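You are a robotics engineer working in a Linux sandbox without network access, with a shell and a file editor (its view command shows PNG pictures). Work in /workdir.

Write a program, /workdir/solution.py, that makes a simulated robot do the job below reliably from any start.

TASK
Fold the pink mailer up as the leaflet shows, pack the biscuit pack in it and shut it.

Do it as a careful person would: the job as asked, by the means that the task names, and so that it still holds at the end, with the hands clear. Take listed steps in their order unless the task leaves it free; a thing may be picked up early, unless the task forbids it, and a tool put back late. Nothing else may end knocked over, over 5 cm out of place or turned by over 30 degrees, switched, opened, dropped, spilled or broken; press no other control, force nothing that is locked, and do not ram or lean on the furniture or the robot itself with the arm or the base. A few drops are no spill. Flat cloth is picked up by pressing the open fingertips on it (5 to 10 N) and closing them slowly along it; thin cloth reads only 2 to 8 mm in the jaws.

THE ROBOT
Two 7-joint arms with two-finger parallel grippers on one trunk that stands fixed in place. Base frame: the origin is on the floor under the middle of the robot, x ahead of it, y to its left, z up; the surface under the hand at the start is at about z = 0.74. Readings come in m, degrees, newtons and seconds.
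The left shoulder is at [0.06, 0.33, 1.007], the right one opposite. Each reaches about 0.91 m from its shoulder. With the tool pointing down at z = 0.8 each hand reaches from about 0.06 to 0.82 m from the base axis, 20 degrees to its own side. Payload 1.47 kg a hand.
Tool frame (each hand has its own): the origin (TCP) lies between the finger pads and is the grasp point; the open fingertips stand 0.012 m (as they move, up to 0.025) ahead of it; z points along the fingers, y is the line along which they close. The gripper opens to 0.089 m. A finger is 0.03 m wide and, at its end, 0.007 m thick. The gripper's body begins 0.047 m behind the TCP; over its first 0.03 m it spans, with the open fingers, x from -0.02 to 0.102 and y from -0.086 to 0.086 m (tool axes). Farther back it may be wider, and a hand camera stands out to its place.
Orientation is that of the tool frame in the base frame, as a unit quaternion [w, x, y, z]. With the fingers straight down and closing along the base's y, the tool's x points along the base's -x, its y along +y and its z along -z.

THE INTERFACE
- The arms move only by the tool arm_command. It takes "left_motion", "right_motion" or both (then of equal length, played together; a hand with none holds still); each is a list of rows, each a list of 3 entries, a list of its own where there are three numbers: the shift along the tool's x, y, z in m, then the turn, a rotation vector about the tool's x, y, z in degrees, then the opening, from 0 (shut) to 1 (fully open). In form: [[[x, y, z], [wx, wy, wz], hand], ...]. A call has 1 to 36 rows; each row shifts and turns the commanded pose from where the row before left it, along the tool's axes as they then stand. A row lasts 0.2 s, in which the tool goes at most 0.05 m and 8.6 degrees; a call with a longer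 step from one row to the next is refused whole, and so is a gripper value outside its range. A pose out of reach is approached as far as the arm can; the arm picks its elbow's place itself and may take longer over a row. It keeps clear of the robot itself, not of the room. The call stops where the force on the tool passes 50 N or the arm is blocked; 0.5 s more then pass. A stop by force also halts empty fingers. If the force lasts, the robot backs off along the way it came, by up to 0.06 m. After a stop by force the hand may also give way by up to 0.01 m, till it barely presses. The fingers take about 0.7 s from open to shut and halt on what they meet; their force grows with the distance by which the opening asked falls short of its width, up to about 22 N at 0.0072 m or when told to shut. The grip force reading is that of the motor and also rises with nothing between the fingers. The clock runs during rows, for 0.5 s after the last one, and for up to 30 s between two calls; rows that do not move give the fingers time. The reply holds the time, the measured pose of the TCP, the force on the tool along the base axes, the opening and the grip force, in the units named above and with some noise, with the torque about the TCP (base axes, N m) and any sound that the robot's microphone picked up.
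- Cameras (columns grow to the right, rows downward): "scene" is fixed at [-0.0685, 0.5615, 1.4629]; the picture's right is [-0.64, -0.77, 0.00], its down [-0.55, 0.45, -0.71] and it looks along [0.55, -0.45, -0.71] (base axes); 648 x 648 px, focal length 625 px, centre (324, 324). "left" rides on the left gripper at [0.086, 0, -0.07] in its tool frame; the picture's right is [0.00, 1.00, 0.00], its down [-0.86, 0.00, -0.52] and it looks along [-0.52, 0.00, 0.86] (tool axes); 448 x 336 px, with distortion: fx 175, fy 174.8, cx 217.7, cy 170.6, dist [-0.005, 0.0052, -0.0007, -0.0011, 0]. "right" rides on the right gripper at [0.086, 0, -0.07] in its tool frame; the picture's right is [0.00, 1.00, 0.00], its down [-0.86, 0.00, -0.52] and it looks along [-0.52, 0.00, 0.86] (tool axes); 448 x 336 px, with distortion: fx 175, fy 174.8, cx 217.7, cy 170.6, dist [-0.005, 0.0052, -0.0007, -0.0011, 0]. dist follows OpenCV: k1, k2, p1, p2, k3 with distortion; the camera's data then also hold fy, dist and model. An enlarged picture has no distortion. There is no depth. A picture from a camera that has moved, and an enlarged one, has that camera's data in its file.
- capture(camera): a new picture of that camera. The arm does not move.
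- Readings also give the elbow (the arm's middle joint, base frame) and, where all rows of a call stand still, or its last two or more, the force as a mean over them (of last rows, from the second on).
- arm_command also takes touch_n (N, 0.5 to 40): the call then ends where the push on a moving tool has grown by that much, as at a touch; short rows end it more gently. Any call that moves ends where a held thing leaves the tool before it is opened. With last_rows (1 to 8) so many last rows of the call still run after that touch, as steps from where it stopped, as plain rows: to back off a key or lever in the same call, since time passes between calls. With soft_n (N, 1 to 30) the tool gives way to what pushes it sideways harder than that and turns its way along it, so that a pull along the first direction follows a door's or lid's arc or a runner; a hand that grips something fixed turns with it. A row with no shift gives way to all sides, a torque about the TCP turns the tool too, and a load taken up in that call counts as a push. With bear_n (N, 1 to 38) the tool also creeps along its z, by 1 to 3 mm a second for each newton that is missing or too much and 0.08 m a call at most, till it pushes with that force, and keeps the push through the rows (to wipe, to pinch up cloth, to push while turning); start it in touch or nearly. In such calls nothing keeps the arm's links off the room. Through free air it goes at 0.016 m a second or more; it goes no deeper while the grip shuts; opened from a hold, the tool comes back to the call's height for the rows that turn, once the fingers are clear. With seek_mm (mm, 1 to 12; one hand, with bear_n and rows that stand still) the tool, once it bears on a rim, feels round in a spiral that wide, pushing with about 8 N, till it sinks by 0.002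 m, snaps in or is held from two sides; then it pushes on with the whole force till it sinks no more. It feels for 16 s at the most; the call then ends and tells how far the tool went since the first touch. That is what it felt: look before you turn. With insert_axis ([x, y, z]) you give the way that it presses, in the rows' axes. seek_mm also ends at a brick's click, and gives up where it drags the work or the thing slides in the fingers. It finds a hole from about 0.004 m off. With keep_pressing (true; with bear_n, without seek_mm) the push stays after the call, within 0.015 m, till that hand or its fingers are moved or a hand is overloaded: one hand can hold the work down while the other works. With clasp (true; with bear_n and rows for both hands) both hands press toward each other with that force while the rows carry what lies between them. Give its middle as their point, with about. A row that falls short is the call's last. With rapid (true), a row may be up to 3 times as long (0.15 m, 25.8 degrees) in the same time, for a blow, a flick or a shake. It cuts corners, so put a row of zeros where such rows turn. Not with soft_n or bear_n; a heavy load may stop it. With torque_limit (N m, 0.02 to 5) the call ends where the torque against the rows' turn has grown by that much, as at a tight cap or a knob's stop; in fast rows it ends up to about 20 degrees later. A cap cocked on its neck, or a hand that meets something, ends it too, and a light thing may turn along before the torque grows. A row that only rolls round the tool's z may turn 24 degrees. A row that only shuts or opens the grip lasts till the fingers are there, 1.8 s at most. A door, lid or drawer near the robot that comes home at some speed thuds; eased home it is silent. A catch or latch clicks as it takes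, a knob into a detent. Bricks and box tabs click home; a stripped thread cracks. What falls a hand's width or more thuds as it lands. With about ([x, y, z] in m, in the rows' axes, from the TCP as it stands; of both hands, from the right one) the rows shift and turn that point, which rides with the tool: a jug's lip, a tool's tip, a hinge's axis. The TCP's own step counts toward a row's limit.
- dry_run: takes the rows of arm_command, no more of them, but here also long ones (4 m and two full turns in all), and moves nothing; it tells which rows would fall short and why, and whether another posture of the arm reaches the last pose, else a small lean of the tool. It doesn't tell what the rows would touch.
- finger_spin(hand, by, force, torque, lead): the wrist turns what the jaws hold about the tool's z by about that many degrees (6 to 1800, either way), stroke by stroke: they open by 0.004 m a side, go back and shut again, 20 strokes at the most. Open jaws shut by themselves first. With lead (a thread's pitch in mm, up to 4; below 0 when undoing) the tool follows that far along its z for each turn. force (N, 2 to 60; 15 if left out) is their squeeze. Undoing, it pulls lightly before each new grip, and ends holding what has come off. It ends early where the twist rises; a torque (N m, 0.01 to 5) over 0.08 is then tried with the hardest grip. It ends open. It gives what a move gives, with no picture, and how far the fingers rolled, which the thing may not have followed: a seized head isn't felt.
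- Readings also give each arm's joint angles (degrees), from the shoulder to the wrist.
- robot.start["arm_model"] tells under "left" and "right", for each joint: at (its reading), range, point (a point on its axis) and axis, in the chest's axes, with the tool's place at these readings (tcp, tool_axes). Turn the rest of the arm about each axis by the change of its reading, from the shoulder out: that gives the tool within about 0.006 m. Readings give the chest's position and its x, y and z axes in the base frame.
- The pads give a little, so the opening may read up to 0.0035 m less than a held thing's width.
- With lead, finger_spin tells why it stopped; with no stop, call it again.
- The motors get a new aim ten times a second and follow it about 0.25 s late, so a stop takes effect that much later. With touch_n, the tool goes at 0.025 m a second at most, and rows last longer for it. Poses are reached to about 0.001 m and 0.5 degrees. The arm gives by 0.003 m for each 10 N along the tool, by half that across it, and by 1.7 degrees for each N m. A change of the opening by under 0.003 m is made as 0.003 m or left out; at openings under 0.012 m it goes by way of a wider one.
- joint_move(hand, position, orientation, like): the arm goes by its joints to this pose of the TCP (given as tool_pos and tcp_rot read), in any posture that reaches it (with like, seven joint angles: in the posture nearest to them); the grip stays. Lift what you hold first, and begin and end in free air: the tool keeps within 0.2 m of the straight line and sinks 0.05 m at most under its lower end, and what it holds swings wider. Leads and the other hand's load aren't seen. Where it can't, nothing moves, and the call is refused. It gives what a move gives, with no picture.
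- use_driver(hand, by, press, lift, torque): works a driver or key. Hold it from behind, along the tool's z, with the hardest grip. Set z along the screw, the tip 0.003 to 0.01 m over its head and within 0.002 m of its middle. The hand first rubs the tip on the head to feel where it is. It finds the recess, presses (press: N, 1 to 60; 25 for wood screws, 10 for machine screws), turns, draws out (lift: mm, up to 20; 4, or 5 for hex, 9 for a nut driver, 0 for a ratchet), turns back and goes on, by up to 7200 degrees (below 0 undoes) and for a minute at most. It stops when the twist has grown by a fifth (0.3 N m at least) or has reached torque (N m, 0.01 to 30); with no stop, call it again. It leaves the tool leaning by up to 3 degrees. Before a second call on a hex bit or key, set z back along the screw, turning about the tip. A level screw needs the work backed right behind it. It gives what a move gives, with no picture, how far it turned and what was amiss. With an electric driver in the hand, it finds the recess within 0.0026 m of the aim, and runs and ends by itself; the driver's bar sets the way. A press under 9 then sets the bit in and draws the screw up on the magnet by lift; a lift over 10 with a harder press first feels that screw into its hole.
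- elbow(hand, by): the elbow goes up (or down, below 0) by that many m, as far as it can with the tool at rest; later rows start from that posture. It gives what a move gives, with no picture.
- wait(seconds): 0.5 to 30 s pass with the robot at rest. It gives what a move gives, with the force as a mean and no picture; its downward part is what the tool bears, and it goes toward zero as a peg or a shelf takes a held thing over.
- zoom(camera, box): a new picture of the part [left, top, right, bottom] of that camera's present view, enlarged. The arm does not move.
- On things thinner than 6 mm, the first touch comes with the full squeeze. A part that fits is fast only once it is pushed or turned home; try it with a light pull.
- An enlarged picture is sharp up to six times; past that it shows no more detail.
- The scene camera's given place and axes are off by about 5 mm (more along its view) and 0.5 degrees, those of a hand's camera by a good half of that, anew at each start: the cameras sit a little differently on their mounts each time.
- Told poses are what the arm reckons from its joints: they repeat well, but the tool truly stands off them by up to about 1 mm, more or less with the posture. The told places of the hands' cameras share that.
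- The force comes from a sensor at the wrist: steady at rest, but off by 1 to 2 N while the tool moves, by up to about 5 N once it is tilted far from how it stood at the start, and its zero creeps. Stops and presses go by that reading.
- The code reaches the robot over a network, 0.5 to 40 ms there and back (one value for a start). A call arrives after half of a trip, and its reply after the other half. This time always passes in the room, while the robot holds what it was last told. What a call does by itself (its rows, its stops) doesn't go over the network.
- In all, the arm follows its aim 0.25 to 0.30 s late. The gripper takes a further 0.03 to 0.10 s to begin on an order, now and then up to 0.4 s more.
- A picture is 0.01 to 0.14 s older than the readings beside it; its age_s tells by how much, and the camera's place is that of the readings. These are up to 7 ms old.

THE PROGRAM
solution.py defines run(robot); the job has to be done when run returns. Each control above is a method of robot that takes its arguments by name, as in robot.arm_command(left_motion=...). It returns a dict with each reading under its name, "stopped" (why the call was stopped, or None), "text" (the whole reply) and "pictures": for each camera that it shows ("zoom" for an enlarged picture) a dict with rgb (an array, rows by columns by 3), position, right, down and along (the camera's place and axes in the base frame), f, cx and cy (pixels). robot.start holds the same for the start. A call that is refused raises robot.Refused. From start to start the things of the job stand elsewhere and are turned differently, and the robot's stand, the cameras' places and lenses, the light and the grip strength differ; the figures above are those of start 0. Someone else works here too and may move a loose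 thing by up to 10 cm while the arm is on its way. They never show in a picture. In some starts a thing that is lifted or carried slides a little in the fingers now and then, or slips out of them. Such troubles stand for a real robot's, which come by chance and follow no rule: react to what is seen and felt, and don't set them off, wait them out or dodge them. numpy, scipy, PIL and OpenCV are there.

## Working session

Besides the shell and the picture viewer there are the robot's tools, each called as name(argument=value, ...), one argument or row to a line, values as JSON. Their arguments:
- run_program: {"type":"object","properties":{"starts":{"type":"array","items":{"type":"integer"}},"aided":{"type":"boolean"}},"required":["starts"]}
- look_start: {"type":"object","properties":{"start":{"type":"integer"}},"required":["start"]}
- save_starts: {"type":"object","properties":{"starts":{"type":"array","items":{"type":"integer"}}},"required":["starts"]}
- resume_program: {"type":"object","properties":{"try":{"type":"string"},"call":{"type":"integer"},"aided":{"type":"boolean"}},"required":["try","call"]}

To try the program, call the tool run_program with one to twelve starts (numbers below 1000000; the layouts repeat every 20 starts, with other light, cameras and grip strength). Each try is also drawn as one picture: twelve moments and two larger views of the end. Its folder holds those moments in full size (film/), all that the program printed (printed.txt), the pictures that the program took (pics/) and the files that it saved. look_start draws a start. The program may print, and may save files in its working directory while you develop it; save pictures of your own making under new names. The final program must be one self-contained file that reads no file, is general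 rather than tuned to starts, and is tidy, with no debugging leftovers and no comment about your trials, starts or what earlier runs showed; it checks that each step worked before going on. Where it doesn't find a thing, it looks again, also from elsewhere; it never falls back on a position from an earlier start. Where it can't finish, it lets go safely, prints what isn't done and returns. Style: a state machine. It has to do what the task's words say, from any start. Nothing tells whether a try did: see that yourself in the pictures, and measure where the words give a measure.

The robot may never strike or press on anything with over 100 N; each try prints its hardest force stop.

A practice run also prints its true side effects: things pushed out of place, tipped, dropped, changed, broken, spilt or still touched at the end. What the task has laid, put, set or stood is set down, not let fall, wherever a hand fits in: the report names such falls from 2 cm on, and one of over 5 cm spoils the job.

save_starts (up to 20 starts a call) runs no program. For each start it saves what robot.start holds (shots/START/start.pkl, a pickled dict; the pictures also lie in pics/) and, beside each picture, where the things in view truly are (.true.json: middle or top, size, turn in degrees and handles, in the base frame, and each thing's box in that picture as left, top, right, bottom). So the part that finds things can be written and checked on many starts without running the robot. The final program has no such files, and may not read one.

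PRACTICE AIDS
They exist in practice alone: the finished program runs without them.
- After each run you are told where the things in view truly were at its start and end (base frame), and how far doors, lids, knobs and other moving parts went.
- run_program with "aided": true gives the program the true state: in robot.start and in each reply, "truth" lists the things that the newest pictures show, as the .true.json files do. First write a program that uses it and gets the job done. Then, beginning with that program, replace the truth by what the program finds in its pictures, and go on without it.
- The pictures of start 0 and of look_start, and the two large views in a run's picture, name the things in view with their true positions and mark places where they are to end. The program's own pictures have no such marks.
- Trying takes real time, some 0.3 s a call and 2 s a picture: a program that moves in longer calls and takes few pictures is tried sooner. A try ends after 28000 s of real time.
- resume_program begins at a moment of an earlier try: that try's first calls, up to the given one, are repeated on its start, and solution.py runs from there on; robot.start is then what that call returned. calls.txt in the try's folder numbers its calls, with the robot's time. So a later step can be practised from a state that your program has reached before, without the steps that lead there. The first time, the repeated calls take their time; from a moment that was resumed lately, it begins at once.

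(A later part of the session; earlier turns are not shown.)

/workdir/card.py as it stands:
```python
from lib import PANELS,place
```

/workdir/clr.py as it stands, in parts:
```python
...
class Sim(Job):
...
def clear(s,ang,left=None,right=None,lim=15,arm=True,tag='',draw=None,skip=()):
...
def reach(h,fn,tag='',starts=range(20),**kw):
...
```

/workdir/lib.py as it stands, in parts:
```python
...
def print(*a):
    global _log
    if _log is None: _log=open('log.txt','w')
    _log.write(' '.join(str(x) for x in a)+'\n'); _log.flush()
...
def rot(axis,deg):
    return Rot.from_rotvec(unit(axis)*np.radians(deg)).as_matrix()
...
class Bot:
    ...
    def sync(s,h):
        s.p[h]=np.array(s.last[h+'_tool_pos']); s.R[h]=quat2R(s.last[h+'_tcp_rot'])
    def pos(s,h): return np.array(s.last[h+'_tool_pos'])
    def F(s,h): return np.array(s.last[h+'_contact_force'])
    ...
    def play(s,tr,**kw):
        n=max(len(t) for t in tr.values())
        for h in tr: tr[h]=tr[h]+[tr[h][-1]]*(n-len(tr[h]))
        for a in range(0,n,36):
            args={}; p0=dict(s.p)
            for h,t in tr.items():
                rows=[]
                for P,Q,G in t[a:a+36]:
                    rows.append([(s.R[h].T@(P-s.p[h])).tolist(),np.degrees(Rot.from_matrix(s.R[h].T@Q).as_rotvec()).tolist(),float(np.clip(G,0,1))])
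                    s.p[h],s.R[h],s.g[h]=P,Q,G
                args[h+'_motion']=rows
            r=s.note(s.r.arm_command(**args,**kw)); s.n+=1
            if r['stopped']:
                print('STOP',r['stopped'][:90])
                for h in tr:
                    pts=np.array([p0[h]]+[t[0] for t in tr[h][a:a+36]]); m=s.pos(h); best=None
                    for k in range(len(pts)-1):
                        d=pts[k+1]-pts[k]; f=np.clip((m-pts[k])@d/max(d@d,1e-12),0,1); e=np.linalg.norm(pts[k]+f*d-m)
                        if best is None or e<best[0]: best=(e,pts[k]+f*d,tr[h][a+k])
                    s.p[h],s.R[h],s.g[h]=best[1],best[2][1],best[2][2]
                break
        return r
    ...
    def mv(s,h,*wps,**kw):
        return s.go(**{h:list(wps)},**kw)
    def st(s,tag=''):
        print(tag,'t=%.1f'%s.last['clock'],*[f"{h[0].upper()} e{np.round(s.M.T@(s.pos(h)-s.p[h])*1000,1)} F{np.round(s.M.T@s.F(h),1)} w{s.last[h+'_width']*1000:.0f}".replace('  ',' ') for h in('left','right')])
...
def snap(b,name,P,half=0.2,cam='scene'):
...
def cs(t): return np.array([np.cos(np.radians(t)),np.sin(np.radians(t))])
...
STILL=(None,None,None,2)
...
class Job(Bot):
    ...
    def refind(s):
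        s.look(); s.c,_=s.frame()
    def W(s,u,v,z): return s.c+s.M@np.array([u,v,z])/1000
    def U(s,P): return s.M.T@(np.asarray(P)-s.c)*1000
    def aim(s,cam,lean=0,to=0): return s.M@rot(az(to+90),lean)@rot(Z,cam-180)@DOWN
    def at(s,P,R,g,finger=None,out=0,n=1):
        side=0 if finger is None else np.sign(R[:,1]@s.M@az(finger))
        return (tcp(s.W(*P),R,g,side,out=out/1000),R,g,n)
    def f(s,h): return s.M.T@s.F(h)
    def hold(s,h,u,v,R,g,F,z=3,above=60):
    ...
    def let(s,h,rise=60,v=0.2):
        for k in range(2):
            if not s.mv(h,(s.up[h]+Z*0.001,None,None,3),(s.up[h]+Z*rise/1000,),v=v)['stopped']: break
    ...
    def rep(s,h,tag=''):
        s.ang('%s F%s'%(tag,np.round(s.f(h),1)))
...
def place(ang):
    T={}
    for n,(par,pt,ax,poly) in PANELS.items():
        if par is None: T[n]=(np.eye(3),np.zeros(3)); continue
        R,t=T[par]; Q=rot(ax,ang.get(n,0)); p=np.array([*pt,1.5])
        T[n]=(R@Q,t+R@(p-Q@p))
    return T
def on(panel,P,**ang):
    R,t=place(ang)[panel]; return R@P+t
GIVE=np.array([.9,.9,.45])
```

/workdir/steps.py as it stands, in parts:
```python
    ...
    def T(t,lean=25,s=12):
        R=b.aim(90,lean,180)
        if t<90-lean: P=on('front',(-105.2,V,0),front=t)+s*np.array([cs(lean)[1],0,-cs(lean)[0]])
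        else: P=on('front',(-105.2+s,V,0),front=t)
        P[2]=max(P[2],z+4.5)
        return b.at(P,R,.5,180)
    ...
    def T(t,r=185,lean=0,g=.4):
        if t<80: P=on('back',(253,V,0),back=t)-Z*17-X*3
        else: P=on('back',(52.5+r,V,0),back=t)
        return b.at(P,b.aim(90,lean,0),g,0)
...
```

View /workdir/v/a.png

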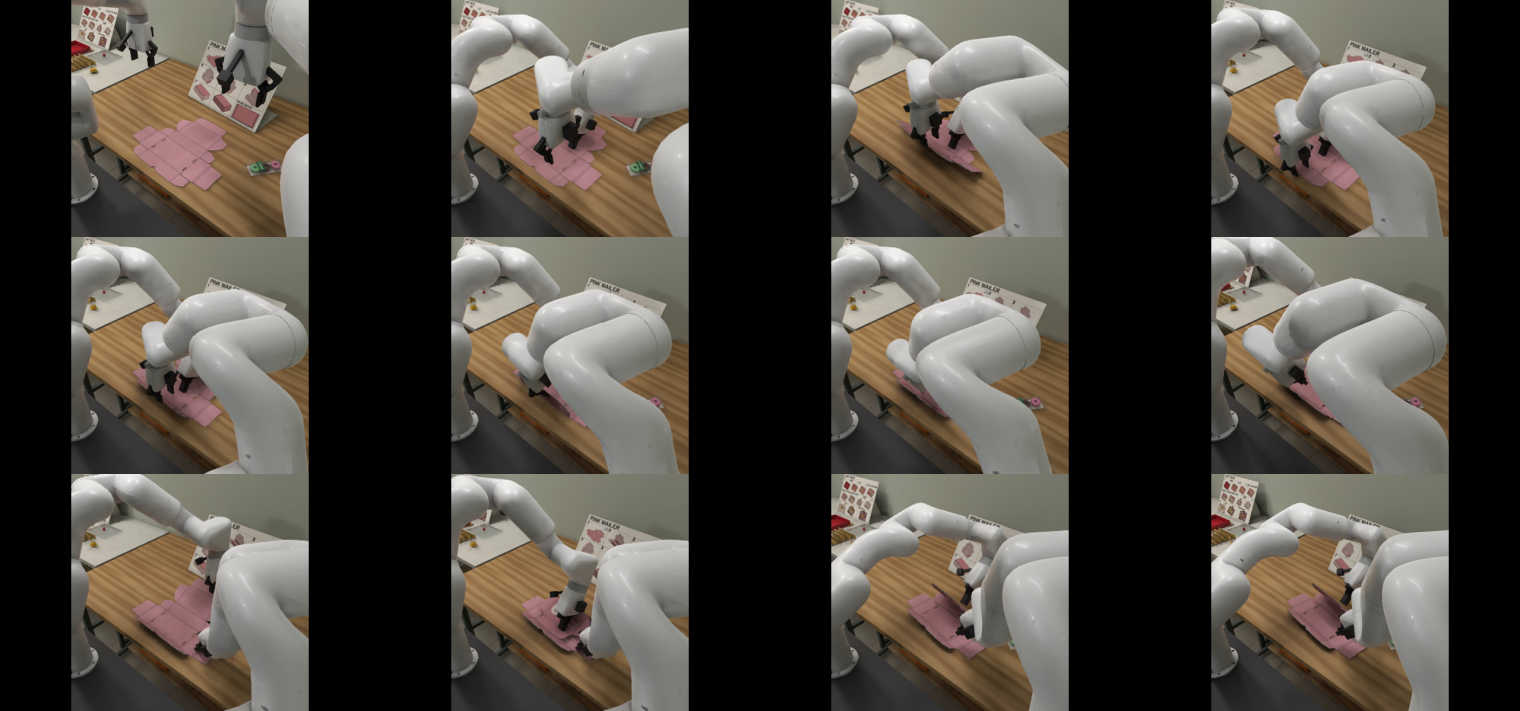

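```bash
cd /workdir; python - <<'EOF'
s=open('lib.py').read()
s=s.replace("""            if r['stopped']:
                print('STOP'""","""            for h in tr:
                if not r['stopped'] and np.linalg.norm(s.pos(h)-s.p[h])>.002+.0012*np.linalg.norm(s.F(h)):
                    print('SHORT',h,np.round((s.pos(h)-s.p[h])*1000),r['text'][:400])
            if r['stopped']:
                print('STOP'""")
open('lib.py','w').write(s)
EOF
cat > e.py <<'EOF'
def run(robot):
    b=Job(robot); V=-30; b.c=np.array([.386,.195,.74]); b.M=rot(Z,-4)
    b.st('start'); print(b.U(b.pos('right')), b.last['right_joint angles']); b.g['right']=.5
    R=b.aim(90,36,180)
    for wp in (b.at((-108,V,30),b.aim(90,25,180),.5,180),b.at((-120,V,65),R,.5,180),b.at((-120,V,65),R,0,180,n=3),b.at((-110,V,28),R,0,0,6.5)):
        r=b.mv('right',wp); b.st(); print(r['right_joint angles'])
    print(r['text'])
EOF
./B; sed -n 20,36p runs/024*/calls.txt | tr '\n' ' '
```

```text
20 34.8 s arm_command 21 36.5 s arm_command 22 37.7 s arm_command 23 40.6 s arm_command 24 42.4 s arm_command 25 43.8 s arm_command 26 45.3 s arm_command 27 47.1 s arm_command 28 48.8 s arm_command 29 50.4 s arm_command 30 52.1 s arm_command 31 53.5 s arm_command 32 54.9 s arm_command 33 56.2 s arm_command 34 57.6 s arm_command 35 59.0 s arm_command 36 60.1 s arm_command 
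```

resume_program(
  try="024_start19",
  call=33,
  aided=true,
)

```text
start 19: the program ran to its end; ended at 61 s after 4 calls; force stops 0; side effects: mailer is still touched; picture: runs/025_start19/film.png
truly, at the start (base frame, m): pink mailer middle [0.385, 0.194, 0.741], turned -94.0 degrees; biscuit pack middle [0.545, -0.118, 0.75], turned 140.0 degrees; pink mailer inside top [0.389, 0.194, 0.743], turned -94.0 degrees; pink mailer left inner wall middle [0.397, 0.373, 0.741], turned to 0.0 degrees (shut 90.0, open 0.0); pink mailer left wall top middle [0.395, 0.344, 0.741], turned to 0.0 degrees (shut 90.0, open 0.0); pink mailer left back ear middle [0.47, 0.301, 0.741], turned to 0.0 degrees (shut 90.0, open 0.0); pink mailer left outer wall middle [0.393, 0.314, 0.741], turned to -0.0 degrees (shut 90.0, open 0.0); pink mailer left lid wing middle [0.548, 0.285, 0.741], turned to 0.0 degrees (shut 90.0, open 0.0); pink mailer left front ear middle [0.315, 0.312, 0.741], turned to -0.0 degrees (shut 90.0, open 0.0); pink mailer right inner wall middle [0.373, 0.015, 0.741], turned to 0.0 degrees (shut 90.0, open 0.0); pink mailer back wall middle [0.464, 0.189, 0.741], turned to -0.0 degrees (shut 90.0, open 0.0); pink mailer right wall top middle [0.375, 0.045, 0.741], turned to 0.0 degrees (shut 90.0, open 0.0); pink mailer lid middle [0.541, 0.184, 0.741], turned to -0.0 degrees (shut 90.0, open 0.0); pink mailer right outer wall middle [0.377, 0.074, 0.741], turned to -0.0 degrees (shut 90.0, open 0.0); pink mailer right back ear middle [0.455, 0.077, 0.741], turned to 0.0 degrees (shut 90.0, open 0.0); pink mailer tuck flap middle [0.615, 0.179, 0.741], turned to -0.0 degrees (shut 90.0, open 0.0)
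truly, at the end (base frame, m): pink mailer middle [0.386, 0.194, 0.741], turned -94.0 degrees; biscuit pack middle [0.545, -0.118, 0.75], turned 140.0 degrees; pink mailer inside top [0.39, 0.194, 0.743], turned -94.0 degrees; pink mailer front wall middle [0.316, 0.199, 0.761], turned to 49.0 degrees (shut 90.0, open 0.0); pink mailer back wall middle [0.464, 0.189, 0.748], turned to 13.8 degrees (shut 90.0, open 0.0); pink mailer right back ear middle [0.455, 0.077, 0.748], turned to 0.2 degrees (shut 90.0, open 0.0); pink mailer right front ear middle [0.309, 0.087, 0.76], turned to -0.0 degrees (shut 90.0, open 0.0); pink mailer right outer wall middle [0.378, 0.075, 0.742], turned to 0.5 degrees (shut 90.0, open 0.0); pink mailer lid middle [0.539, 0.184, 0.766], turned to -0.1 degrees (shut 90.0, open 0.0); pink mailer right wall top middle [0.376, 0.045, 0.742], turned to -0.0 degrees (shut 90.0, open 0.0); pink mailer right lid wing middle [0.533, 0.083, 0.766], turned to 0.2 degrees (shut 90.0, open 0.0); pink mailer left front ear middle [0.324, 0.312, 0.76], turned to -0.0 degrees (shut 90.0, open 0.0); pink mailer left back ear middle [0.47, 0.302, 0.747], turned to 0.1 degrees (shut 90.0, open 0.0); pink mailer right inner wall middle [0.374, 0.016, 0.742], turned to -0.0 degrees (shut 90.0, open 0.0); pink mailer left outer wall middle [0.394, 0.314, 0.742], turned to 0.5 degrees (shut 90.0, open 0.0); pink mailer left lid wing middle [0.546, 0.285, 0.766], turned to 0.0 degrees (shut 90.0, open 0.0)
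truly, parts that move: pink mailer left inner wall turns from 90 (shut) to 0 (open) degrees: 0 at the start, 0 to 0 on the way, 0 at the end; pink mailer left wall top turns from 90 (shut) to 0 (open) degrees: 0 at the start, 0 to 0 on the way, 0 at the end; pink mailer left back ear turns from 90 (shut) to 0 (open) degrees: 0 at the start, 0 to 0.1 on the way, 0.1 at the end; pink mailer left outer wall turns from 90 (shut) to 0 (open) degrees: -0 at the start, -0 to 0.5 on the way, 0.5 at the end; pink mailer left lid wing turns from 90 (shut) to 0 (open) degrees: 0 at the start, 0 to 0 on the way, 0 at the end; pink mailer left front ear turns from 90 (shut) to 0 (open) degrees: -0 at the start, -0 to -0 on the way, -0 at the end; pink mailer right inner wall turns from 90 (shut) to 0 (open) degrees: 0 at the start, 0 to 0 on the way, -0 at the end; pink mailer back wall turns from 90 (shut) to 0 (open) degrees: -0 at the start, -0 to 41.3 on the way, 13.8 at the end
```

```bash
cd /workdir; ./L
```

```text
start L e[0. 0. 0.] F[2. 0.6 28. ] w0 R e[0. 0. 0.] F[-2.4 1. 1. ] w45|[-55.233 -30.1262 71.4 ] [77.3, 26.9, -10.1, 112.1, -32.1, 38.0, 7.5]| L e[0. 0. 0.] F[2.1 0.5 27.7] w0 R e[1.1 -0.6 -0.6] F[-0.3 0.5 0. ] w45|[81.0, 26.6, -9.4, 114.3, -33.7, 38.4, 13.5]
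SHORT right [10. -0. -19.] clock: 58.2
left_tool_pos: [0.4154, 0.1629, 0.7641]
left_tcp_rot: [-0.197, 0.704, 0.657, -0.185]
left_contact_force: [1.8, 0.4, 28.1]
left_wrist_torque: [0.06, 0.18, 0.0]
left_width: 0.0
left_gripper_force: 22.8
left_joint angles: [14.5, 27.9, 6.4, 115.6, 6.4, 66.9, 102.8]
left_elbow: [0.2359, 0.2789, 1.242]
right_tool_pos: [0.2784, 0.1727, 0.8175]
right_tcp_rot: [0.191, 0.707, 0.657, 0.177]
right| L e[0. 0. 0.] F[1.8 0.5 28.1] w0 R e[9.8 0.2 -19.2] F[-0.6 0.7 0.2] w45|[85.5, 25.1, -11.1, 114.3, -38.9, 42.3, 19.3]
SHORT right [16. -1. -14.] clock: 60.3
left_tool_pos: [0.4154, 0.1628, 0.7641]
left_tcp_rot: [-0.197, 0.704, 0.657, -0.185]
left_contact_force: [1.9, 0.4, 28.1]
left_wrist_torque: [0.05, 0.16, -0.01]
left_width: 0.0
left_gripper_force: 23.0
left_joint angles: [14.5, 27.9, 6.4, 115.6, 6.4, 66.9, 102.8]
left_elbow: [0.2359, 0.2789, 1.242]
right_tool_pos: [0.2662, 0.1735, 0.8105]
right_tcp_rot: [0.191, 0.708, 0.657, 0.176]
rig| L e[0. -0.1 0. ] F[1.9 0.5 28.1] w0 R e[15.9 0.2 -13.7] F[-0.4 0.7 0.1] w0|[121.8, 35.8, -48.8, 116.9, -6.8, 34.5, -0.4]
SHORT right [12. -1. -14.] clock: 61.2
left_tool_pos: [0.4153, 0.1628, 0.7641]
left_tcp_rot: [-0.197, 0.704, 0.657, -0.185]
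left_contact_force: [2.0, 0.4, 27.7]
left_wrist_torque: [0.03, 0.17, -0.01]
left_width: 0.0
left_gripper_force: 22.5
left_joint angles: [14.5, 27.9, 6.4, 115.6, 6.4, 66.9, 102.8]
left_elbow: [0.2359, 0.2789, 1.242]
right_tool_pos: [0.2669, 0.1732, 0.7693]
right_tcp_rot: [0.191, 0.708, 0.657, 0.176]
rig| L e[-0.1 -0.1 0. ] F[2. 0.5 27.7] w0 R e[11.9 -0.1 -14.1] F[-0.3 0.6 -0.1] w0|[118.6, 40.8, -45.0, 116.7, -5.3, 30.0, 0.7]
clock: 61.2
left_tool_pos: [0.4153, 0.1628, 0.7641]
left_tcp_rot: [-0.197, 0.704, 0.657, -0.185]
left_contact_force: [2.0, 0.4, 27.7]
left_wrist_torque: [0.03, 0.17, -0.01]
left_width: 0.0
left_gripper_force: 22.5
left_joint angles: [14.5, 27.9, 6.4, 115.6, 6.4, 66.9, 102.8]
left_elbow: [0.2359, 0.2789, 1.242]
right_tool_pos: [0.2669, 0.1732, 0.7693]
right_tcp_rot: [0.191, 0.708, 0.657, 0.176]
right_contact_force: [-0.3, 0.6, -0.1]
right_wrist_torque: [-0.08, -0.03, -0.03]
right_width: 0.0
right_gripper_force: 22.5
right_joint angles: [118.6, 40.8, -45.0, 116.7, -5.3, 30.0, 0.7]
right_elbow: [-0.012, -0.1198, 1.205]
right joints allow a turn about the tool's z of: [40.0, -200.0]
chest position: [-0.0004, -0.0001, 1.0069]
chest axes: [[1.0, 0.0, 0.0003], [0.0, 1.0, 0.0001], [-0.0003, -0.0001, 1.0]]|
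```

```bash
cd /workdir
python - <<'EOF'
s=open('lib.py').read()
s=s.replace("""                    print('SHORT',h,np.round((s.pos(h)-s.p[h])*1000),r['text'][:400])
""","""                    print('SHORT',h,np.round((s.pos(h)-s.p[h])*1000),[l for l in r['text'].split('\\n') if not l.startswith(('left','right','chest','clock'))]); s.sync(h)
""")
s=s.replace("""    def f(s,h):""","""    def on(s,panel,P,R,gap=0,**ang):
        \"\"\"shut fingertips touching a panel's face at flat point P (z=0 outer face, 3 inner)\"\"\"
        Q,t=place(ang)[panel]; n=Q[:,2]*(1 if P[2] else -1); a=R.T@s.M@n
        return s.at(Q@P+t+n*(abs(a[0])*14.5+abs(a[1])*6.5+gap),R,0)
    def f(s,h):""")
open('lib.py','w').write(s)
EOF
cat > t.py <<'EOF'
from clr import *
for k in (19,13,6,18,8):
  b=Sim(k); print('start',k)
  V=-60
  for ang,H in ((dict(),b.at((18,V,3),b.aim(90,32,0),0)),):
    clear(b,dict(back=15),H,b.at((-105,V,1),b.aim(90,5,180),.5,180),lim=45,tag='s1',skip=('finger','knuckle/','table','front','base','back','lid','ear','outer','wing','tuck'))
  H=b.at((22,62,5),b.aim(90,15,90),0); R=b.aim(90,5,180)
  for t in (20,90,130,175):
    P=on('front',(-93,V,0),front=t)
    clear(b,dict(back=15,front=t),H,b.at(P,R,.5,180),lim=30,tag=str(t),skip=('finger/','table'),arm=t in(20,175))
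EOF
python t.py
```

```text
start 19
s1 l.body/r.knuckle=34 {'l': [24, 29, 0, 113, 11, 68, 103], 'r': [64, 27, 0, 117, -8, 34, -15]}
20  {'l': [7, 5, 0, 151, 34, 28, 63], 'r': [63, 26, 0, 116, -8, 36, -17]}
90 l.body/r.cam=19 l.knuckle/front=24 l.knuckle/fearL=25 l.body/front=27 l.body/fearL=29 r.knuckle/front=29
130 l.box/r.cam=8 l.knuckle/front=15 l.body/r.cam=17 l.knuckle/fearL=19 l.body/front=25 l.body/fearL=27
175 l.box/r.cam=2 l.body/r.cam=13 l.knuckle/r.cam=29 {'l': [7, 5, 0, 151, 34, 28, 63], 'r': [56, 32, 0, 107, -7, 38, -25]}
start 13
s1 l.body/r.knuckle=34 {'l': [25, 22, 0, 126, 13, 63, 103], 'r': [71, 26, 0, 118, -9, 34, -9]}
20  {'l': [-6, 19, -3, 134, -151, -33, -127], 'r': [69, 25, 0, 117, -8, 36, -11]}
90 l.body/r.cam=19 l.knuckle/front=24 l.knuckle/fearL=25 l.body/front=27 l.body/fearL=29 r.knuckle/front=29
130 l.box/r.cam=8 l.knuckle/front=15 l.body/r.cam=17 l.knuckle/fearL=19 l.body/front=25 l.body/fearL=27
175 l.box/r.cam=2 l.body/r.cam=13 l.knuckle/r.cam=29 {'l': [-6, 19, -3, 134, -151, -33, -127], 'r': [61, 31, 0, 111, -8, 37, -20]}
start 6
s1 l.body/r.knuckle=34 {'l': [32, 21, 0, 128, 18, 61, 108], 'r': [71, 18, 0, 132, -10, 29, -9]}
20  {'l': [26, 15, -29, 144, -134, -32, -135], 'r': [70, 17, 0, 131, -9, 31, -11]}
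90 l.body/r.cam=19 l.knuckle/front=24 l.knuckle/fearL=25 l.body/front=27 l.body/fearL=29 r.knuckle/front=29
130 l.box/r.cam=8 l.knuckle/front=15 l.body/r.cam=17 l.knuckle/fearL=19 l.body/front=25 l.body/fearL=27
175 l.box/r.cam=2 l.body/r.cam=13 l.knuckle/r.cam=29 {'l': [26, 15, -29, 144, -134, -32, -135], 'r': [61, 22, 0, 125, -9, 31, -20]}
start 18
s1 l.body/r.knuckle=34 {'l': [26, 21, 0, 128, 22, 59, 112], 'r': [68, 17, 0, 134, -9, 26, -26]}
20  {'l': [-3, 10, 0, 147, -142, -24, -116], 'r': [66, 16, 0, 132, -8, 29, -28]}
90 l.body/r.cam=19 l.knuckle/front=24 l.knuckle/fearL=25 l.body/front=27 l.body/fearL=29 r.knuckle/front=29
130 l.box/r.cam=8 l.knuckle/front=15 l.body/r.cam=17 l.knuckle/fearL=19 l.body/front=25 l.body/fearL=27
175 l.box/r.cam=2 l.body/r.cam=13 l.knuckle/r.cam=29 {'l': [-3, 10, 0, 147, -142, -24, -116], 'r': [59, 24, 0, 121, -7, 31, -37]}
start 8
s1 l.body/r.knuckle=34 {'l': [42, 32, 0, 109, 21, 67, 115], 'r': [64, 4, 0, 153, -13, 22, -11]}
20  {'l': [23, 21, 0, 130, -149, -28, -99], 'r': [62, 2, 0, 152, -11, 24, -14]}
90 l.body/r.cam=19 l.knuckle/front=24 l.knuckle/fearL=25 l.body/front=27 l.body/fearL=29 r.knuckle/front=29
130 l.box/r.cam=8 l.knuckle/front=15 l.body/r.cam=17 l.knuckle/fearL=19 l.body/front=25 l.body/fearL=27
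175 l.box/r.cam=2 l.body/r.cam=13 l.knuckle/r.cam=29 {'l': [23, 21, 0, 130, -149, -28, -99], 'r': [52, 9, 0, 145, -10, 24, -25]}
```

```bash
cd /workdir; cat > e.py <<'EOF'
def run(robot):
    b=Job(robot); V=-60; b.c=np.array([.386,.195,.74]); b.M=rot(Z,-4); b.g['right']=.5; z=.2
    R=b.aim(90,5,180); RL=b.aim(90,32,0)
    b.mv('right',b.at((-115,V,6),R,.5,180))
    b.mv('left',b.at((18,-30,20),RL,0),b.at((18,-30,40),RL,0),v=.05)
    b.hold('left',24,62,RL,0,28,above=37)
    def T(t,lean=5,s=13,g=.5):
        R=b.aim(90,lean,180)
        if t<90-lean: P=on('front',(-105.2,V,0),front=t)+s*np.array([cs(lean)[1],0,-cs(lean)[0]])
        else: P=on('front',(-105.2+s,V,0),front=t)
        c,n=cs(t); P=P+GIVE*5*np.array([n,0,c])+X*4*max(0,1-t/70)
        P[2]=max(P[2],1.5)
        return b.at(P,R,g,180)
    for ts in ((15,22,30),(40,50,60),(75,90),(105,120),(135,),(150,),(160,),(170,),(176,),(182,)):
        b.mv('right',*[T(t) for t in ts],STILL,v=.05); b.rep('right',ts[-1])
    snap(b,'s1',b.W(0,0,50),0.25)
    for t in (165,150,130,110,90,70):
        b.mv('right',T(t),STILL,v=.05); b.rep('right',t)
    b.mv('right',b.at((-80,V,70),R,.5,180),b.at((-15,V,80),R,0))
    for t in (100,75,100,60,100,45,100):
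        b.mv('right',b.on('front',(-95,V,3),b.aim(90),front=t),STILL,v=.05); b.rep('right','rev %d'%t)
    b.mv('right',b.at((-20,V,90),R,0))
    b.let('left'); b.refind(); b.ang('end'); snap(b,'s2',b.W(0,0,50),0.25)
EOF
./B
```

```text
(no output)
```

resume_program(
  try="024_start19",
  call=27,
  aided=true,
)

```text
start 19: the program ran to its end; ended at 92 s after 35 calls; force stops 0; side effects: none; picture: runs/026_start19/film.png
truly, at the start (base frame, m): pink mailer middle [0.385, 0.194, 0.741], turned -94.0 degrees; biscuit pack middle [0.545, -0.118, 0.75], turned 140.0 degrees; pink mailer inside top [0.389, 0.194, 0.743], turned -94.0 degrees; pink mailer left inner wall middle [0.397, 0.373, 0.741], turned to 0.0 degrees (shut 90.0, open 0.0); pink mailer left wall top middle [0.395, 0.344, 0.741], turned to 0.0 degrees (shut 90.0, open 0.0); pink mailer left back ear middle [0.47, 0.301, 0.741], turned to 0.0 degrees (shut 90.0, open 0.0); pink mailer left outer wall middle [0.393, 0.314, 0.741], turned to -0.0 degrees (shut 90.0, open 0.0); pink mailer left lid wing middle [0.548, 0.285, 0.741], turned to 0.0 degrees (shut 90.0, open 0.0); pink mailer left front ear middle [0.315, 0.312, 0.741], turned to -0.0 degrees (shut 90.0, open 0.0); pink mailer right inner wall middle [0.373, 0.015, 0.741], turned to 0.0 degrees (shut 90.0, open 0.0); pink mailer back wall middle [0.464, 0.189, 0.741], turned to -0.0 degrees (shut 90.0, open 0.0); pink mailer right wall top middle [0.375, 0.045, 0.741], turned to 0.0 degrees (shut 90.0, open 0.0); pink mailer lid middle [0.541, 0.184, 0.741], turned to -0.0 degrees (shut 90.0, open 0.0); pink mailer right outer wall middle [0.377, 0.074, 0.741], turned to -0.0 degrees (shut 90.0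, open 0.0); pink mailer right back ear middle [0.455, 0.077, 0.741], turned to 0.0 degrees (shut 90.0, open 0.0); pink mailer tuck flap middle [0.615, 0.179, 0.741], turned to -0.0 degrees (shut 90.0, open 0.0)
truly, at the end (base frame, m): pink mailer middle [0.379, 0.197, 0.742], turned -94.0 degrees; biscuit pack middle [0.545, -0.118, 0.75], turned 140.0 degrees; pink mailer inside top [0.383, 0.196, 0.744], turned -94.0 degrees; pink mailer left back ear middle [0.464, 0.303, 0.747], turned to 0.0 degrees (shut 90.0, open 0.0); pink mailer back wall middle [0.457, 0.19, 0.747], turned to 13.4 degrees (shut 90.0, open 0.0); pink mailer left outer wall middle [0.388, 0.316, 0.743], turned to 0.9 degrees (shut 90.0, open 0.0); pink mailer front wall middle [0.32, 0.201, 0.769], turned to 74.4 degrees (shut 90.0, open 0.0); pink mailer right front ear middle [0.303, 0.091, 0.766], turned to -22.2 degrees (shut 90.0, open 0.0); pink mailer right outer wall middle [0.369, 0.077, 0.743], turned to 0.8 degrees (shut 90.0, open 0.0); pink mailer left wall top middle [0.39, 0.346, 0.743], turned to -0.0 degrees (shut 90.0, open 0.0); pink mailer left lid wing middle [0.541, 0.285, 0.764], turned to 0.0 degrees (shut 90.0, open 0.0); pink mailer left front ear middle [0.321, 0.312, 0.766], turned to -22.1 degrees (shut 90.0, open 0.0); pink mailer lid middle [0.532, 0.184, 0.763], turned to -0.3 degrees (shut 90.0, open 0.0); pink mailer right wall top middle [0.367, 0.047, 0.743], turned to -0.0 degrees (shut 90.0, open 0.0); pink mailer right back ear middle [0.447, 0.078, 0.747], turned to 0.2 degrees (shut 90.0, open 0.0); pink mailer left inner wall middle [0.393, 0.375, 0.744], turned to -0.0 degrees (shut 90.0, open 0.0)
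truly, parts that move: pink mailer left inner wall turns from 90 (shut) to 0 (open) degrees: 0 at the start, 0 to 0 on the way, -0 at the end; pink mailer left wall top turns from 90 (shut) to 0 (open) degrees: 0 at the start, 0 to 0 on the way, -0 at the end; pink mailer left back ear turns from 90 (shut) to 0 (open) degrees: 0 at the start, 0 to 0.1 on the way, 0 at the end; pink mailer left outer wall turns from 90 (shut) to 0 (open) degrees: -0 at the start, -0 to 1.2 on the way, 0.9 at the end; pink mailer left lid wing turns from 90 (shut) to 0 (open) degrees: 0 at the start, 0 to 0 on the way, 0 at the end; pink mailer left front ear turns from 90 (shut) to 0 (open) degrees: -0 at the start, -78.9 to -0 on the way, -22.1 at the end; pink mailer right inner wall turns from 90 (shut) to 0 (open) degrees: 0 at the start, 0 to 0 on the way, -0 at the end; pink mailer back wall turns from 90 (shut) to 0 (open) degrees: -0 at the start, -0 to 41.3 on the way, 13.4 at the end
```

```bash
cd /workdir; ./L
```

```text
SHORT left [-8. 3. -13.] []
hold 0 [1.2 0.8 28.9]|30 F[-7.2 -2.3 1.4] BW=14 FW=33 ((0.382, 0.196, 0.741), -94.0, 0)|60 F[-5.4 -2.8 1.4] BW=14 FW=63 ((0.382, 0.195, 0.741), -94.0, 0)|90 F[-4.5 -1.5 -0.6] BW=14 FW=94 ((0.382, 0.195, 0.741), -93.0, 0)|120 F[-4.7 -1.5 0.5] BW=14 FW=123 |135 F[-5.7 -2.7 3.3] BW=14 FW=136 LFE=-2 RFE=-2 |150 F[-8.7 -5.7 10.4] BW=14 FW=144 LFE=-19 RFE=-19 |160 F[-9.9 -8.2 15.4] BW=14 FW=149 LFE=-35 RFE=-35 |170 F[-7.8 -8.2 16.3] BW=14 FW=160 LFE=-75 RFE=-75 ((0.383, 0.196, 0.741), -93.0, 0)|176 F[-8.8 -10.5 21.5] BW=14 FW=161 LFE=-78 RFE=-78 |182 F[-9.6 -10.9 22.1] BW=14 FW=161 LFE=-79 RFE=-79 |165 F[-6.2 -5.7 10.9] BW=14 FW=160 LFE=-76 RFE=-76 |150 F[-3.5 0.1 2.2] BW=14 FW=151 LFE=-54 RFE=-54 |130 F[-1.5 0.5 1.2] BW=14 FW=135 LFE=-41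 RFE=-41 |110 F[-1.9 0.8 0.1] BW=14 FW=117 LFE=-41 RFE=-41 |90 F[-0.5 -0. 0.5] BW=14 FW=99 LFE=-41 RFE=-41 |70 F[-0.4 0.2 0.3] BW=14 FW=93 LFE=-41 RFE=-41 
rev 100 F[-0.3 0.1 0.3] BW=14 FW=93 LFE=-41 RFE=-41 
rev 75 F[4.3 1.1 0.5] BW=14 FW=75 LFE=-42 RFE=-41 ((0.382, 0.196, 0.743), -93.0, 1)
rev 100 F[-0.2 0.1 0.2] BW=14 FW=81 LFE=-41 RFE=-40 ((0.382, 0.196, 0.741), -93.0, 0)
rev 60 F[7.6 -1.1 5.6] BW=14 FW=64 LFE=-42 LOW=1 RFE=-40 ROW=1 ((0.381, 0.196, 0.745), -94.0, 4)
rev 100 F[-0.2 0.2 0.2] BW=14 FW=80 LFE=-40 LOW=1 RFE=-38 ROW=1 ((0.381, 0.196, 0.741), -94.0, 0)
rev 45 F[1.1 1. 1. ] BW=14 FW=52 LFE=-7 LOW=1 RFE=-8 ROW=1 ((0.379, 0.197, 0.741), -94.0, 0)
rev 100 F[-0.2 0.1 0.2] BW=14 FW=74 LFE=-22 LOW=1 RFE=-22 ROW=1 
end BW=13 FW=74 LFE=-22 LOW=1 RFE=-22 ROW=1 ((0.379, 0.197, 0.742), -94.0, 0)|
```

```bash
cd /workdir
cat >> lib.py <<'EOF'
def back_path(b,V):
    """(angle, waypoint) of the shut left fingers turning the back wall up"""
    out=[]
    for t,s in ((10,26),(20,26),(30,24),(40,21),(50,18),(60,15)):
        E=on('back',(253,V,0),back=t); c,n=cs(20)
        out.append((t,b.at(E+13.5*np.array([c,0,-n])-s*np.array([n,0,c]),b.aim(90,20,0),0)))
    for t,r,lean in ((72,186,22),(84,184,30),(96,175,38),(106,130,40),(114,80,40),(122,42,38),(134,42,32),(146,42,28),(160,42,28)):
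        out.append((t,b.on('back',(52.5+r,V,0),b.aim(90,lean,0),back=t)))
    return out
def ear_path(b,name,R,wall,angles,r=36,z=10):
    su=-1 if name[0]=='f' else 1; sv=1 if name[-1]=='L' else -1; w='front' if su<0 else 'back'
    return [(t,b.on(name,(su*(52.5+z),sv*(90+r),0),R,**{w:wall,name:t})) for t in angles]
EOF
cat > t.py <<'EOF'
from clr import *
b=Sim(19); D=[]
H=b.at((-5,-122,11),b.aim(90,45,-90),0)
for t,wp in back_path(b,-40)[:-1]:
    clear(b,dict(front=85,back=t),wp,H,lim=18,tag=str(t),arm=t in(10,96,146),skip=('r.finger/outer','r.finger/top','r.finger/inner'))
reach('right',lambda b:b.at((-5,-122,11),b.aim(90,45,-90),0))
for k in (0,8,13): reach('left',lambda b:back_path(b,-40)[k][1])
EOF
python t.py
```

```text
10 l.finger/tuck=-0 l.ring/leaflet=2 l.body/leaflet=9 l.knuckle/leaflet=10 l.knuckle/tuck=12 {'l': [17, 61, 0, 54, 4, 84, 102], 'r': [45, 20, 0, 135, 111, 30, -146]}
20 l.finger/tuck=0 l.knuckle/tuck=12
30 l.finger/tuck=1 l.knuckle/tuck=14
40 l.finger/tuck=1 l.knuckle/tuck=17
50 l.finger/tuck=1
60 l.finger/tuck=1
72 l.finger/tuck=-1
84 l.finger/tuck=-0
96 l.finger/tuck=0 l.finger/lid=18 {'l': [19, 22, 0, 94, 10, 100, 104], 'r': [45, 20, 0, 135, 111, 30, -146]}
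106 l.finger/lid=0 l.finger/tuck=9 r.cam/wingR=14
114 l.finger/lid=0 r.cam/wingR=17
122 l.finger/back=0 l.finger/lid=4
134 l.finger/back=0 l.finger/lid=4 r.finger/bearR=15
146 l.finger/back=0 l.finger/lid=3 r.finger/bearR=8 r.finger/wingR=15 {'l': [22, 22, 0, 119, 9, 66, 103], 'r': [45, 20, 0, 135, 111, 30, -146]}
 r err 0 [] 5..44 13..35 -2..0 109..160 -85..111 -51..53 -149..6
 l err 8 [3, 16] 4..30 41..78 0..4 22..90 0..10 67..97 99..116
 l err 0 [] 10..36 8..30 0..0 82..113 7..21 91..103 101..122
 l err 0 [] 16..41 12..28 0..1 108..133 7..21 58..69 99..119
```

```bash
cd /workdir
python - <<'EOF'
s=open('lib.py').read()
s=s.replace("n=Q[:,2]*(1 if P[2] else -1); a=R.T@s.M@n","n=Q[:,2]*(1 if P[2] else -1); a=-R.T@s.M@n")
s=s.replace("n*(abs(a[0])*14.5+abs(a[1])*6.5+gap)","n*(max(abs(a[0])*14.5+abs(a[1])*6.5,abs(a[0])*8+abs(a[1])*13.5-a[2]*10)+gap)")
s=s.replace("""    for t,s in ((10,26),(20,26),(30,24),(40,21),(50,18),(60,15)):
        E=on('back',(253,V,0),back=t); c,n=cs(20)
        out.append((t,b.at(E+13.5*np.array([c,0,-n])-s*np.array([n,0,c]),b.aim(90,20,0),0)))""","""    for t,s,lean in ((12,28,8),(22,26,10),(32,24,14),(42,21,18),(52,18,20),(62,15,20)):
        E=on('back',(253,V,0),back=t); c,n=cs(lean)
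        out.append((t,b.at(E+13.5*np.array([c,0,-n])-s*np.array([n,0,c]),b.aim(90,lean,0),0)))""")
s=s.replace("(146,42,28),(160,42,28)","(146,42,30),(160,42,30)")
open('lib.py','w').write(s)
EOF
cat > t.py <<'EOF'
from clr import *
b=Sim(19); D=[]
H=b.at((-8,-124,11),b.aim(90,45,-90),0)
A=dict(front=85,back=83)
for cam,lean,to in ((270,48,112),(180,48,112),(270,55,110)):
  print(cam,lean,to)
  R=b.aim(cam,lean,to)
  for t,wp in ear_path(b,'bearL',R,83,(-25,0,45,90,130,160),z=14):
    clear(b,dict(A,bearL=t),wp,H,lim=14,tag=str(t),arm=t in(0,160),skip=('r.finger/outer','r.finger/top','r.finger/inner'))
R=b.aim(270)
for t,wp in ear_path(b,'fearL',R,85,(-25,0,45,90,130,160)):
    clear(b,dict(A,bearL=90,fearL=t),wp,H,lim=14,tag=str(t),arm=t in(0,160),skip=('r.finger/outer','r.finger/top','r.finger/inner'))
EOF
python t.py
```

```text
270 48 112
-25 l.finger/bearL=-1 l.cam/wingL=7 l.knuckle/bearL=11
0 l.finger/bearL=-1 l.finger/outerL=8 l.knuckle/bearL=12 {'l': [-33, 44, 0, 118, -119, -55, 0], 'r': [45, 20, 0, 135, 112, 30, -146]}
45 l.finger/bearL=0 l.finger/outerL=2 l.finger/topL=8 l.finger/innerL=13
90 l.finger/bearL=0 l.finger/outerL=5 l.knuckle/fearL=12
130 l.finger/bearL=0 l.finger/base=5 l.knuckle/fearL=7 l.finger/outerL=8 l.body/fearL=9 l.knuckle/wingL=12
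160 l.knuckle/wingL=-1 l.body/wingL=-0 l.finger/bearL=-0 l.finger/base=3 l.finger/back=8 l.body/lid=14 {'l': [-29, 36, 0, 136, -107, -50, -12], 'r': [45, 20, 0, 135, 112, 30, -146]}
180 48 112
-25 l.finger/bearL=-1 l.knuckle/wingL=2 l.body/wingL=5 l.knuckle/bearL=12 l.finger/outerL=14
0 l.finger/bearL=-1 l.finger/outerL=3 l.finger/topL=13 l.knuckle/bearL=13 l.knuckle/wingL=13 l.body/wingL=14 {'l': [-21, 18, 0, 140, 69, 53, 97], 'r': [45, 20, 0, 135, 112, 30, -146]}
45 l.finger/bearL=-0 l.finger/outerL=5 l.finger/topL=10
90 l.finger/bearL=1 l.finger/outerL=8 l.finger/base=11
130 l.finger/bearL=0 l.finger/base=8 l.finger/outerL=11
160 l.finger/bearL=-0 l.finger/base=7 l.finger/back=9 l.box/wingL=13 {'l': [-30, 36, 0, 137, -108, -50, -102], 'r': [45, 20, 0, 135, 112, 30, -146]}
270 55 110
-25 l.finger/bearL=-1 l.cam/wingL=12 l.knuckle/bearL=13
0 l.finger/bearL=-1 l.finger/outerL=7 l.finger/topL=13 l.knuckle/bearL=13 {'l': [-36, 50, 1, 113, -119, -61, -1], 'r': [45, 20, 0, 135, 112, 30, -146]}
45 l.finger/bearL=-0 l.finger/outerL=1 l.finger/topL=7 l.finger/innerL=11
90 l.finger/bearL=-0 l.finger/outerL=3 l.knuckle/fearL=10
130 l.finger/bearL=-0 l.finger/base=3 l.knuckle/fearL=7 l.body/fearL=8 l.finger/outerL=9
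160 l.finger/bearL=-0 l.body/wingL=-0 l.knuckle/wingL=0 l.finger/base=2 l.finger/back=6 {'l': [-31, 43, 0, 132, -108, -56, -14], 'r': [45, 20, 0, 135, 112, 30, -146]}
-25 l.finger/fearL=-1 l.knuckle/fearL=3
0 l.finger/fearL=-1 l.knuckle/fearL=1 l.finger/outerL=11 {'l': [1, -14, 0, 170, 0, 23, -93], 'r': [45, 20, 0, 135, 112, 30, -146]}
45 l.finger/fearL=-1 l.knuckle/fearL=6 l.finger/outerL=10 l.finger/topL=10 l.finger/innerL=14
90 l.finger/fearL=-0 l.knuckle/fearL=5 l.finger/base=12 l.finger/outerL=12 l.finger/bearL=13
130 l.finger/fearL=-0 l.finger/bearL=8 l.knuckle/fearL=9 l.finger/base=12 l.finger/outerL=12
160 l.finger/fearL=1 l.knuckle/fearL=9 l.finger/base=11 l.knuckle/front=12 l.finger/front=14 {'l': [13, -6, 0, 161, 0, 25, -80], 'r': [45, 20, 0, 135, 112, 30, -146]}
```

```bash
cd /workdir; cat > t.py <<'EOF'
import json,glob,pickle,numpy as np
P=pickle.load(open('poses.pkl','rb')); names=set()
for k in range(20):
    T={}
    for f in glob.glob(f'shots/{k}/pics/*.true.json'):
        j=json.load(open(f)); j=j['things'] if isinstance(j,dict) else j
        for t in j: T[t['name']]=t
    names|=set(T); p=T.get('biscuit pack')
    if not p: print(k,'no pack'); continue
    a=np.radians(p['yaw']); c=np.array(p['centre'][:2]); ext=np.abs([np.cos(a),np.sin(a)])*.065+np.abs([np.sin(a),np.cos(a)])*.025
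    print(k,np.round(P[k][:2],2),round(np.degrees(P[k][2])),'pack',c,p['yaw'],'ymax %.3f'%(c[1]+ext[1]),'xmin %.3f'%(c[0]-ext[0]),'dy %.3f'%(P[k][1]-c[1]-ext[1]))
print([n for n in names if 'mailer' not in n],p)
EOF
python t.py
```

```text
0 [0.37 0.19] -10 pack [ 0.523 -0.147] 0.0 ymax -0.122 xmin 0.458 dy 0.315
1 [0.41 0.17] 26 pack [ 0.547 -0.172] 123.0 ymax -0.104 xmin 0.491 dy 0.271
2 [0.35 0.14] -13 pack [ 0.544 -0.138] -103.0 ymax -0.069 xmin 0.505 dy 0.208
3 [0.41 0.17] -6 pack [ 0.588 -0.084] 129.0 ymax -0.018 xmin 0.528 dy 0.190
4 [0.39 0.17] -3 pack [ 0.534 -0.123] -159.0 ymax -0.076 xmin 0.464 dy 0.248
5 [0.34 0.16] 4 pack [ 0.497 -0.123] 128.0 ymax -0.056 xmin 0.437 dy 0.217
6 [0.3  0.16] -1 pack [ 0.439 -0.167] 147.0 ymax -0.111 xmin 0.371 dy 0.272
7 [0.35 0.07] 8 pack [ 0.504 -0.271] -143.0 ymax -0.212 xmin 0.437 dy 0.286
8 [0.31 0.04] -4 pack [ 0.453 -0.262] -165.0 ymax -0.221 xmin 0.384 dy 0.265
9 [0.31 0.11] 3 pack [ 0.44  -0.208] -22.0 ymax -0.160 xmin 0.370 dy 0.273
10 [0.34 0.1 ] 3 pack [ 0.537 -0.14 ] -128.0 ymax -0.073 xmin 0.477 dy 0.172
11 [0.36 0.11] 7 pack [ 0.499 -0.14 ] -78.0 ymax -0.071 xmin 0.461 dy 0.180
12 [0.32 0.18] -12 pack [ 0.486 -0.204] -151.0 ymax -0.151 xmin 0.417 dy 0.332
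13 [0.33 0.21] -3 pack [ 0.444 -0.201] 76.0 ymax -0.132 xmin 0.404 dy 0.343
14 [0.33 0.11] 9 pack [ 0.511 -0.135] -90.0 ymax -0.070 xmin 0.486 dy 0.183
15 [0.36 0.14] -4 pack [ 0.549 -0.125] 40.0 ymax -0.064 xmin 0.483 dy 0.200
16 [0.39 0.12] -11 pack [ 0.604 -0.131] -15.0 ymax -0.090 xmin 0.535 dy 0.208
17 [0.33 0.13] -11 pack [ 0.45 -0.11] 148.0 ymax -0.054 xmin 0.382 dy 0.188
18 [0.31 0.17] 12 pack [ 0.491 -0.173] 25.0 ymax -0.123 xmin 0.422 dy 0.289
19 [0.38 0.19] -4 pack [ 0.545 -0.118] 140.0 ymax -0.057 xmin 0.479 dy 0.251
['biscuit pack', 'tea towel'] {'name': 'biscuit pack', 'centre': [0.545, -0.118, 0.75], 'size': [0.13, 0.05, 0.021], 'yaw': 140.0, 'tilt': 0, 'foot_top_z': [0.74, 0.761]}
```

```bash
cd /workdir; cat >> lib.py <<'EOF'
def roll_path(b,s,u=-15):
    """(hinge angles, waypoint): the inner finger turns a side over, the outer one backs its wall"""
    n='L' if s>0 else 'R'; out=[]
    for outer,top,inner,r,lean,gap in ((10,0,0,92,45,12),(25,0,0,92,45,20),(40,0,0,92,45,33),(55,0,0,92,45,45),(70,0,0,92,45,55),(88,0,0,92,45,55),
            (90,30,0,94,45,55),(90,60,0,94,40,None),(90,90,0,94,28,None),(90,90,25,96,15,None),(90,90,50,96,5,None),(90,90,70,97,0,None),(90,90,84,99,0,None)):
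        A={'outer'+n:outer,'top'+n:top,'inner'+n:inner}; R=b.aim(180,lean,90*s)
        Q,t=place(A)['inner'+n]; inward=np.array([0,-s*cs(lean)[0],cs(lean)[1]])
        P=Q@[u,s*(93.2+r),0]+t-Q[:,2]*3.25*abs(Q[:,2]@inward)
        if gap is None: gap=(95.5-s*P[1])/cs(lean)[0]-3.25
        out.append((A,b.at(P,R,gap/88.8,-90*s,3.25)))
    return out
EOF
cat > t.py <<'EOF'
from clr import *
b=Sim(19); D=[]; b.c=np.array([.45,.18,.74]); b.M=rot(Z,3)
H=b.at((-52.5,-45,14),b.aim(90,25,-90),.03)
A=dict(front=90,back=83)
R=b.aim(180,48,112)
for t,wp in ear_path(b,'bearL',R,83,(-25,90,160),z=14):
    clear(b,dict(A,bearL=t),wp,H,lim=14,tag=str(t),arm=t in(-25,160),skip=('r.finger/front',))
R=b.aim(180,30,80)
for t,wp in ear_path(b,'fearL',R,90,(-25,0,45,90,130,160),z=12):
    clear(b,dict(A,bearL=90,fearL=t),wp,H,lim=14,tag=str(t),arm=t in(-25,160),skip=('r.',))
A=dict(front=85,back=83,bearL=90,fearL=90)
H=b.at((-12,60,3),b.aim(180,6,90),0)
for t,wp in ear_path(b,'bearR',b.aim(180,48,-112),83,(-25,160),z=14)+ear_path(b,'fearR',b.aim(180,30,-80),85,(160,),z=12):
    clear(b,A,H,wp,lim=14,tag=str(t),skip=('l.finger/base','earR'))
A.update(bearR=90,fearR=90)
for k,(a,wp) in enumerate(roll_path(b,-1)):
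    clear(b,dict(A,**a),H,wp,lim=12,tag=str(list(a.values()))+' g%.2f'%wp[2],arm=k in(0,5,12),skip=('l.finger/base','l.finger/fear','l.knuckle/fear','l.knuckle/bear','l.finger/bear','r.finger/fear','r.finger/bear'),draw=D if k in(5,8,10) else None)
cv2.imwrite('v/a.png',np.vstack(D))
EOF
python t.py
```

```text
-25 l.finger/bearL=-1 l.knuckle/wingL=2 r.knuckle/front=4 r.finger/base=5 l.body/wingL=5 r.knuckle/fearR=11 l.knuckle/bearL=12 r.finger/fearR=13 r.body/front=13 l.finger/outerL=14 {'l': [-15, 22, 0, 133, 77, 49, 102], 'r': [52, 28, 0, 119, 50, 21, -87]}
90 l.finger/bearL=1 r.knuckle/front=4 r.finger/base=5 l.finger/outerL=8 l.finger/base=11 r.knuckle/fearR=11 r.finger/fearR=13 r.body/front=13
160 l.finger/bearL=-0 r.knuckle/front=4 r.finger/base=5 l.finger/base=7 l.finger/back=9 r.knuckle/fearR=11 l.box/wingL=13 r.finger/fearR=13 r.body/front=13 {'l': [-7, 14, 0, 145, 87, 45, 97], 'r': [52, 28, 0, 119, 50, 21, -87]}
-25 l.finger/fearL=-1 l.knuckle/fearL=9 {'l': [-10, 1, 0, 154, 44, 43, 135], 'r': [52, 28, 0, 119, 50, 21, -87]}
0 l.finger/fearL=-1 l.finger/outerL=6 l.knuckle/fearL=12
45 l.finger/fearL=-0 l.finger/outerL=6 l.finger/topL=11
90 l.finger/fearL=-0 l.finger/outerL=6 l.finger/bearL=7 l.finger/base=10
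130 l.finger/fearL=0 l.finger/bearL=5 l.finger/base=6 l.finger/outerL=10 l.knuckle/bearL=12 l.box/wingL=14
160 l.finger/fearL=0 l.finger/base=6 l.knuckle/fearL=11 l.finger/front=11 {'l': [0, 9, 0, 144, 48, 42, 142], 'r': [52, 28, 0, 119, 50, 21, -87]}
-25 r.knuckle/wingR=2 l.knuckle/fearL=4 r.body/wingR=5 l.finger/fearL=11 l.knuckle/bearL=12 r.finger/outerR=14 {'l': [-48, 14, 56, 148, -14, 24, -157], 'r': [19, 48, 0, 108, -76, -37, -79]}
160 l.knuckle/fearL=4 r.finger/base=7 r.finger/back=9 l.finger/fearL=11 l.knuckle/bearL=12 r.box/wingR=13 {'l': [-48, 14, 56, 148, -14, 24, -157], 'r': [44, 32, 0, 115, 120, 23, 108]}
160 l.knuckle/fearL=4 r.finger/base=8 r.finger/front=11 l.finger/fearL=11 l.knuckle/bearL=12 {'l': [-48, 14, 56, 148, -14, 24, -157], 'r': [2, 39, 44, 119, 6, 18, -153]}
[10, 0, 0] g0.14 r.finger/innerR=-1 {'l': [-48, 14, 56, 148, -14, 24, -157], 'r': [26, 23, 0, 131, 84, 41, 128]}
[25, 0, 0] g0.23 r.finger/innerR=-1
[40, 0, 0] g0.37 r.finger/innerR=-1
[55, 0, 0] g0.51 r.finger/innerR=-1
[70, 0, 0] g0.62 r.finger/innerR=-1
[88, 0, 0] g0.62 r.finger/innerR=0 {'l': [-48, 14, 56, 148, -14, 24, -157], 'r': [20, 38, 0, 107, -109, -45, -41]}
[90, 30, 0] g0.62 r.finger/innerR=0
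[90, 60, 0] g0.50 r.finger/innerR=0 r.finger/outerR=1 r.finger/topR=6
[90, 90, 0] g0.51 r.finger/innerR=-0 r.finger/outerR=1 r.finger/topR=10
[90, 90, 25] g0.47 r.finger/innerR=0 r.finger/outerR=1 r.finger/topR=7
[90, 90, 50] g0.36 r.finger/innerR=-0 r.finger/outerR=1 r.finger/topR=3
[90, 90, 70] g0.26 r.finger/innerR=0 r.finger/outerR=1 r.finger/topR=1 r.knuckle/topR=10 r.knuckle/outerR=10
[90, 90, 84] g0.16 r.finger/innerR=-0 r.finger/outerR=1 r.finger/topR=1 r.knuckle/topR=7 r.knuckle/outerR=7 r.knuckle/innerR=10 {'l': [-48, 14, 56, 148, -14, 24, -157], 'r': [48, 32, 0, 105, 0, 43, -135]}
```

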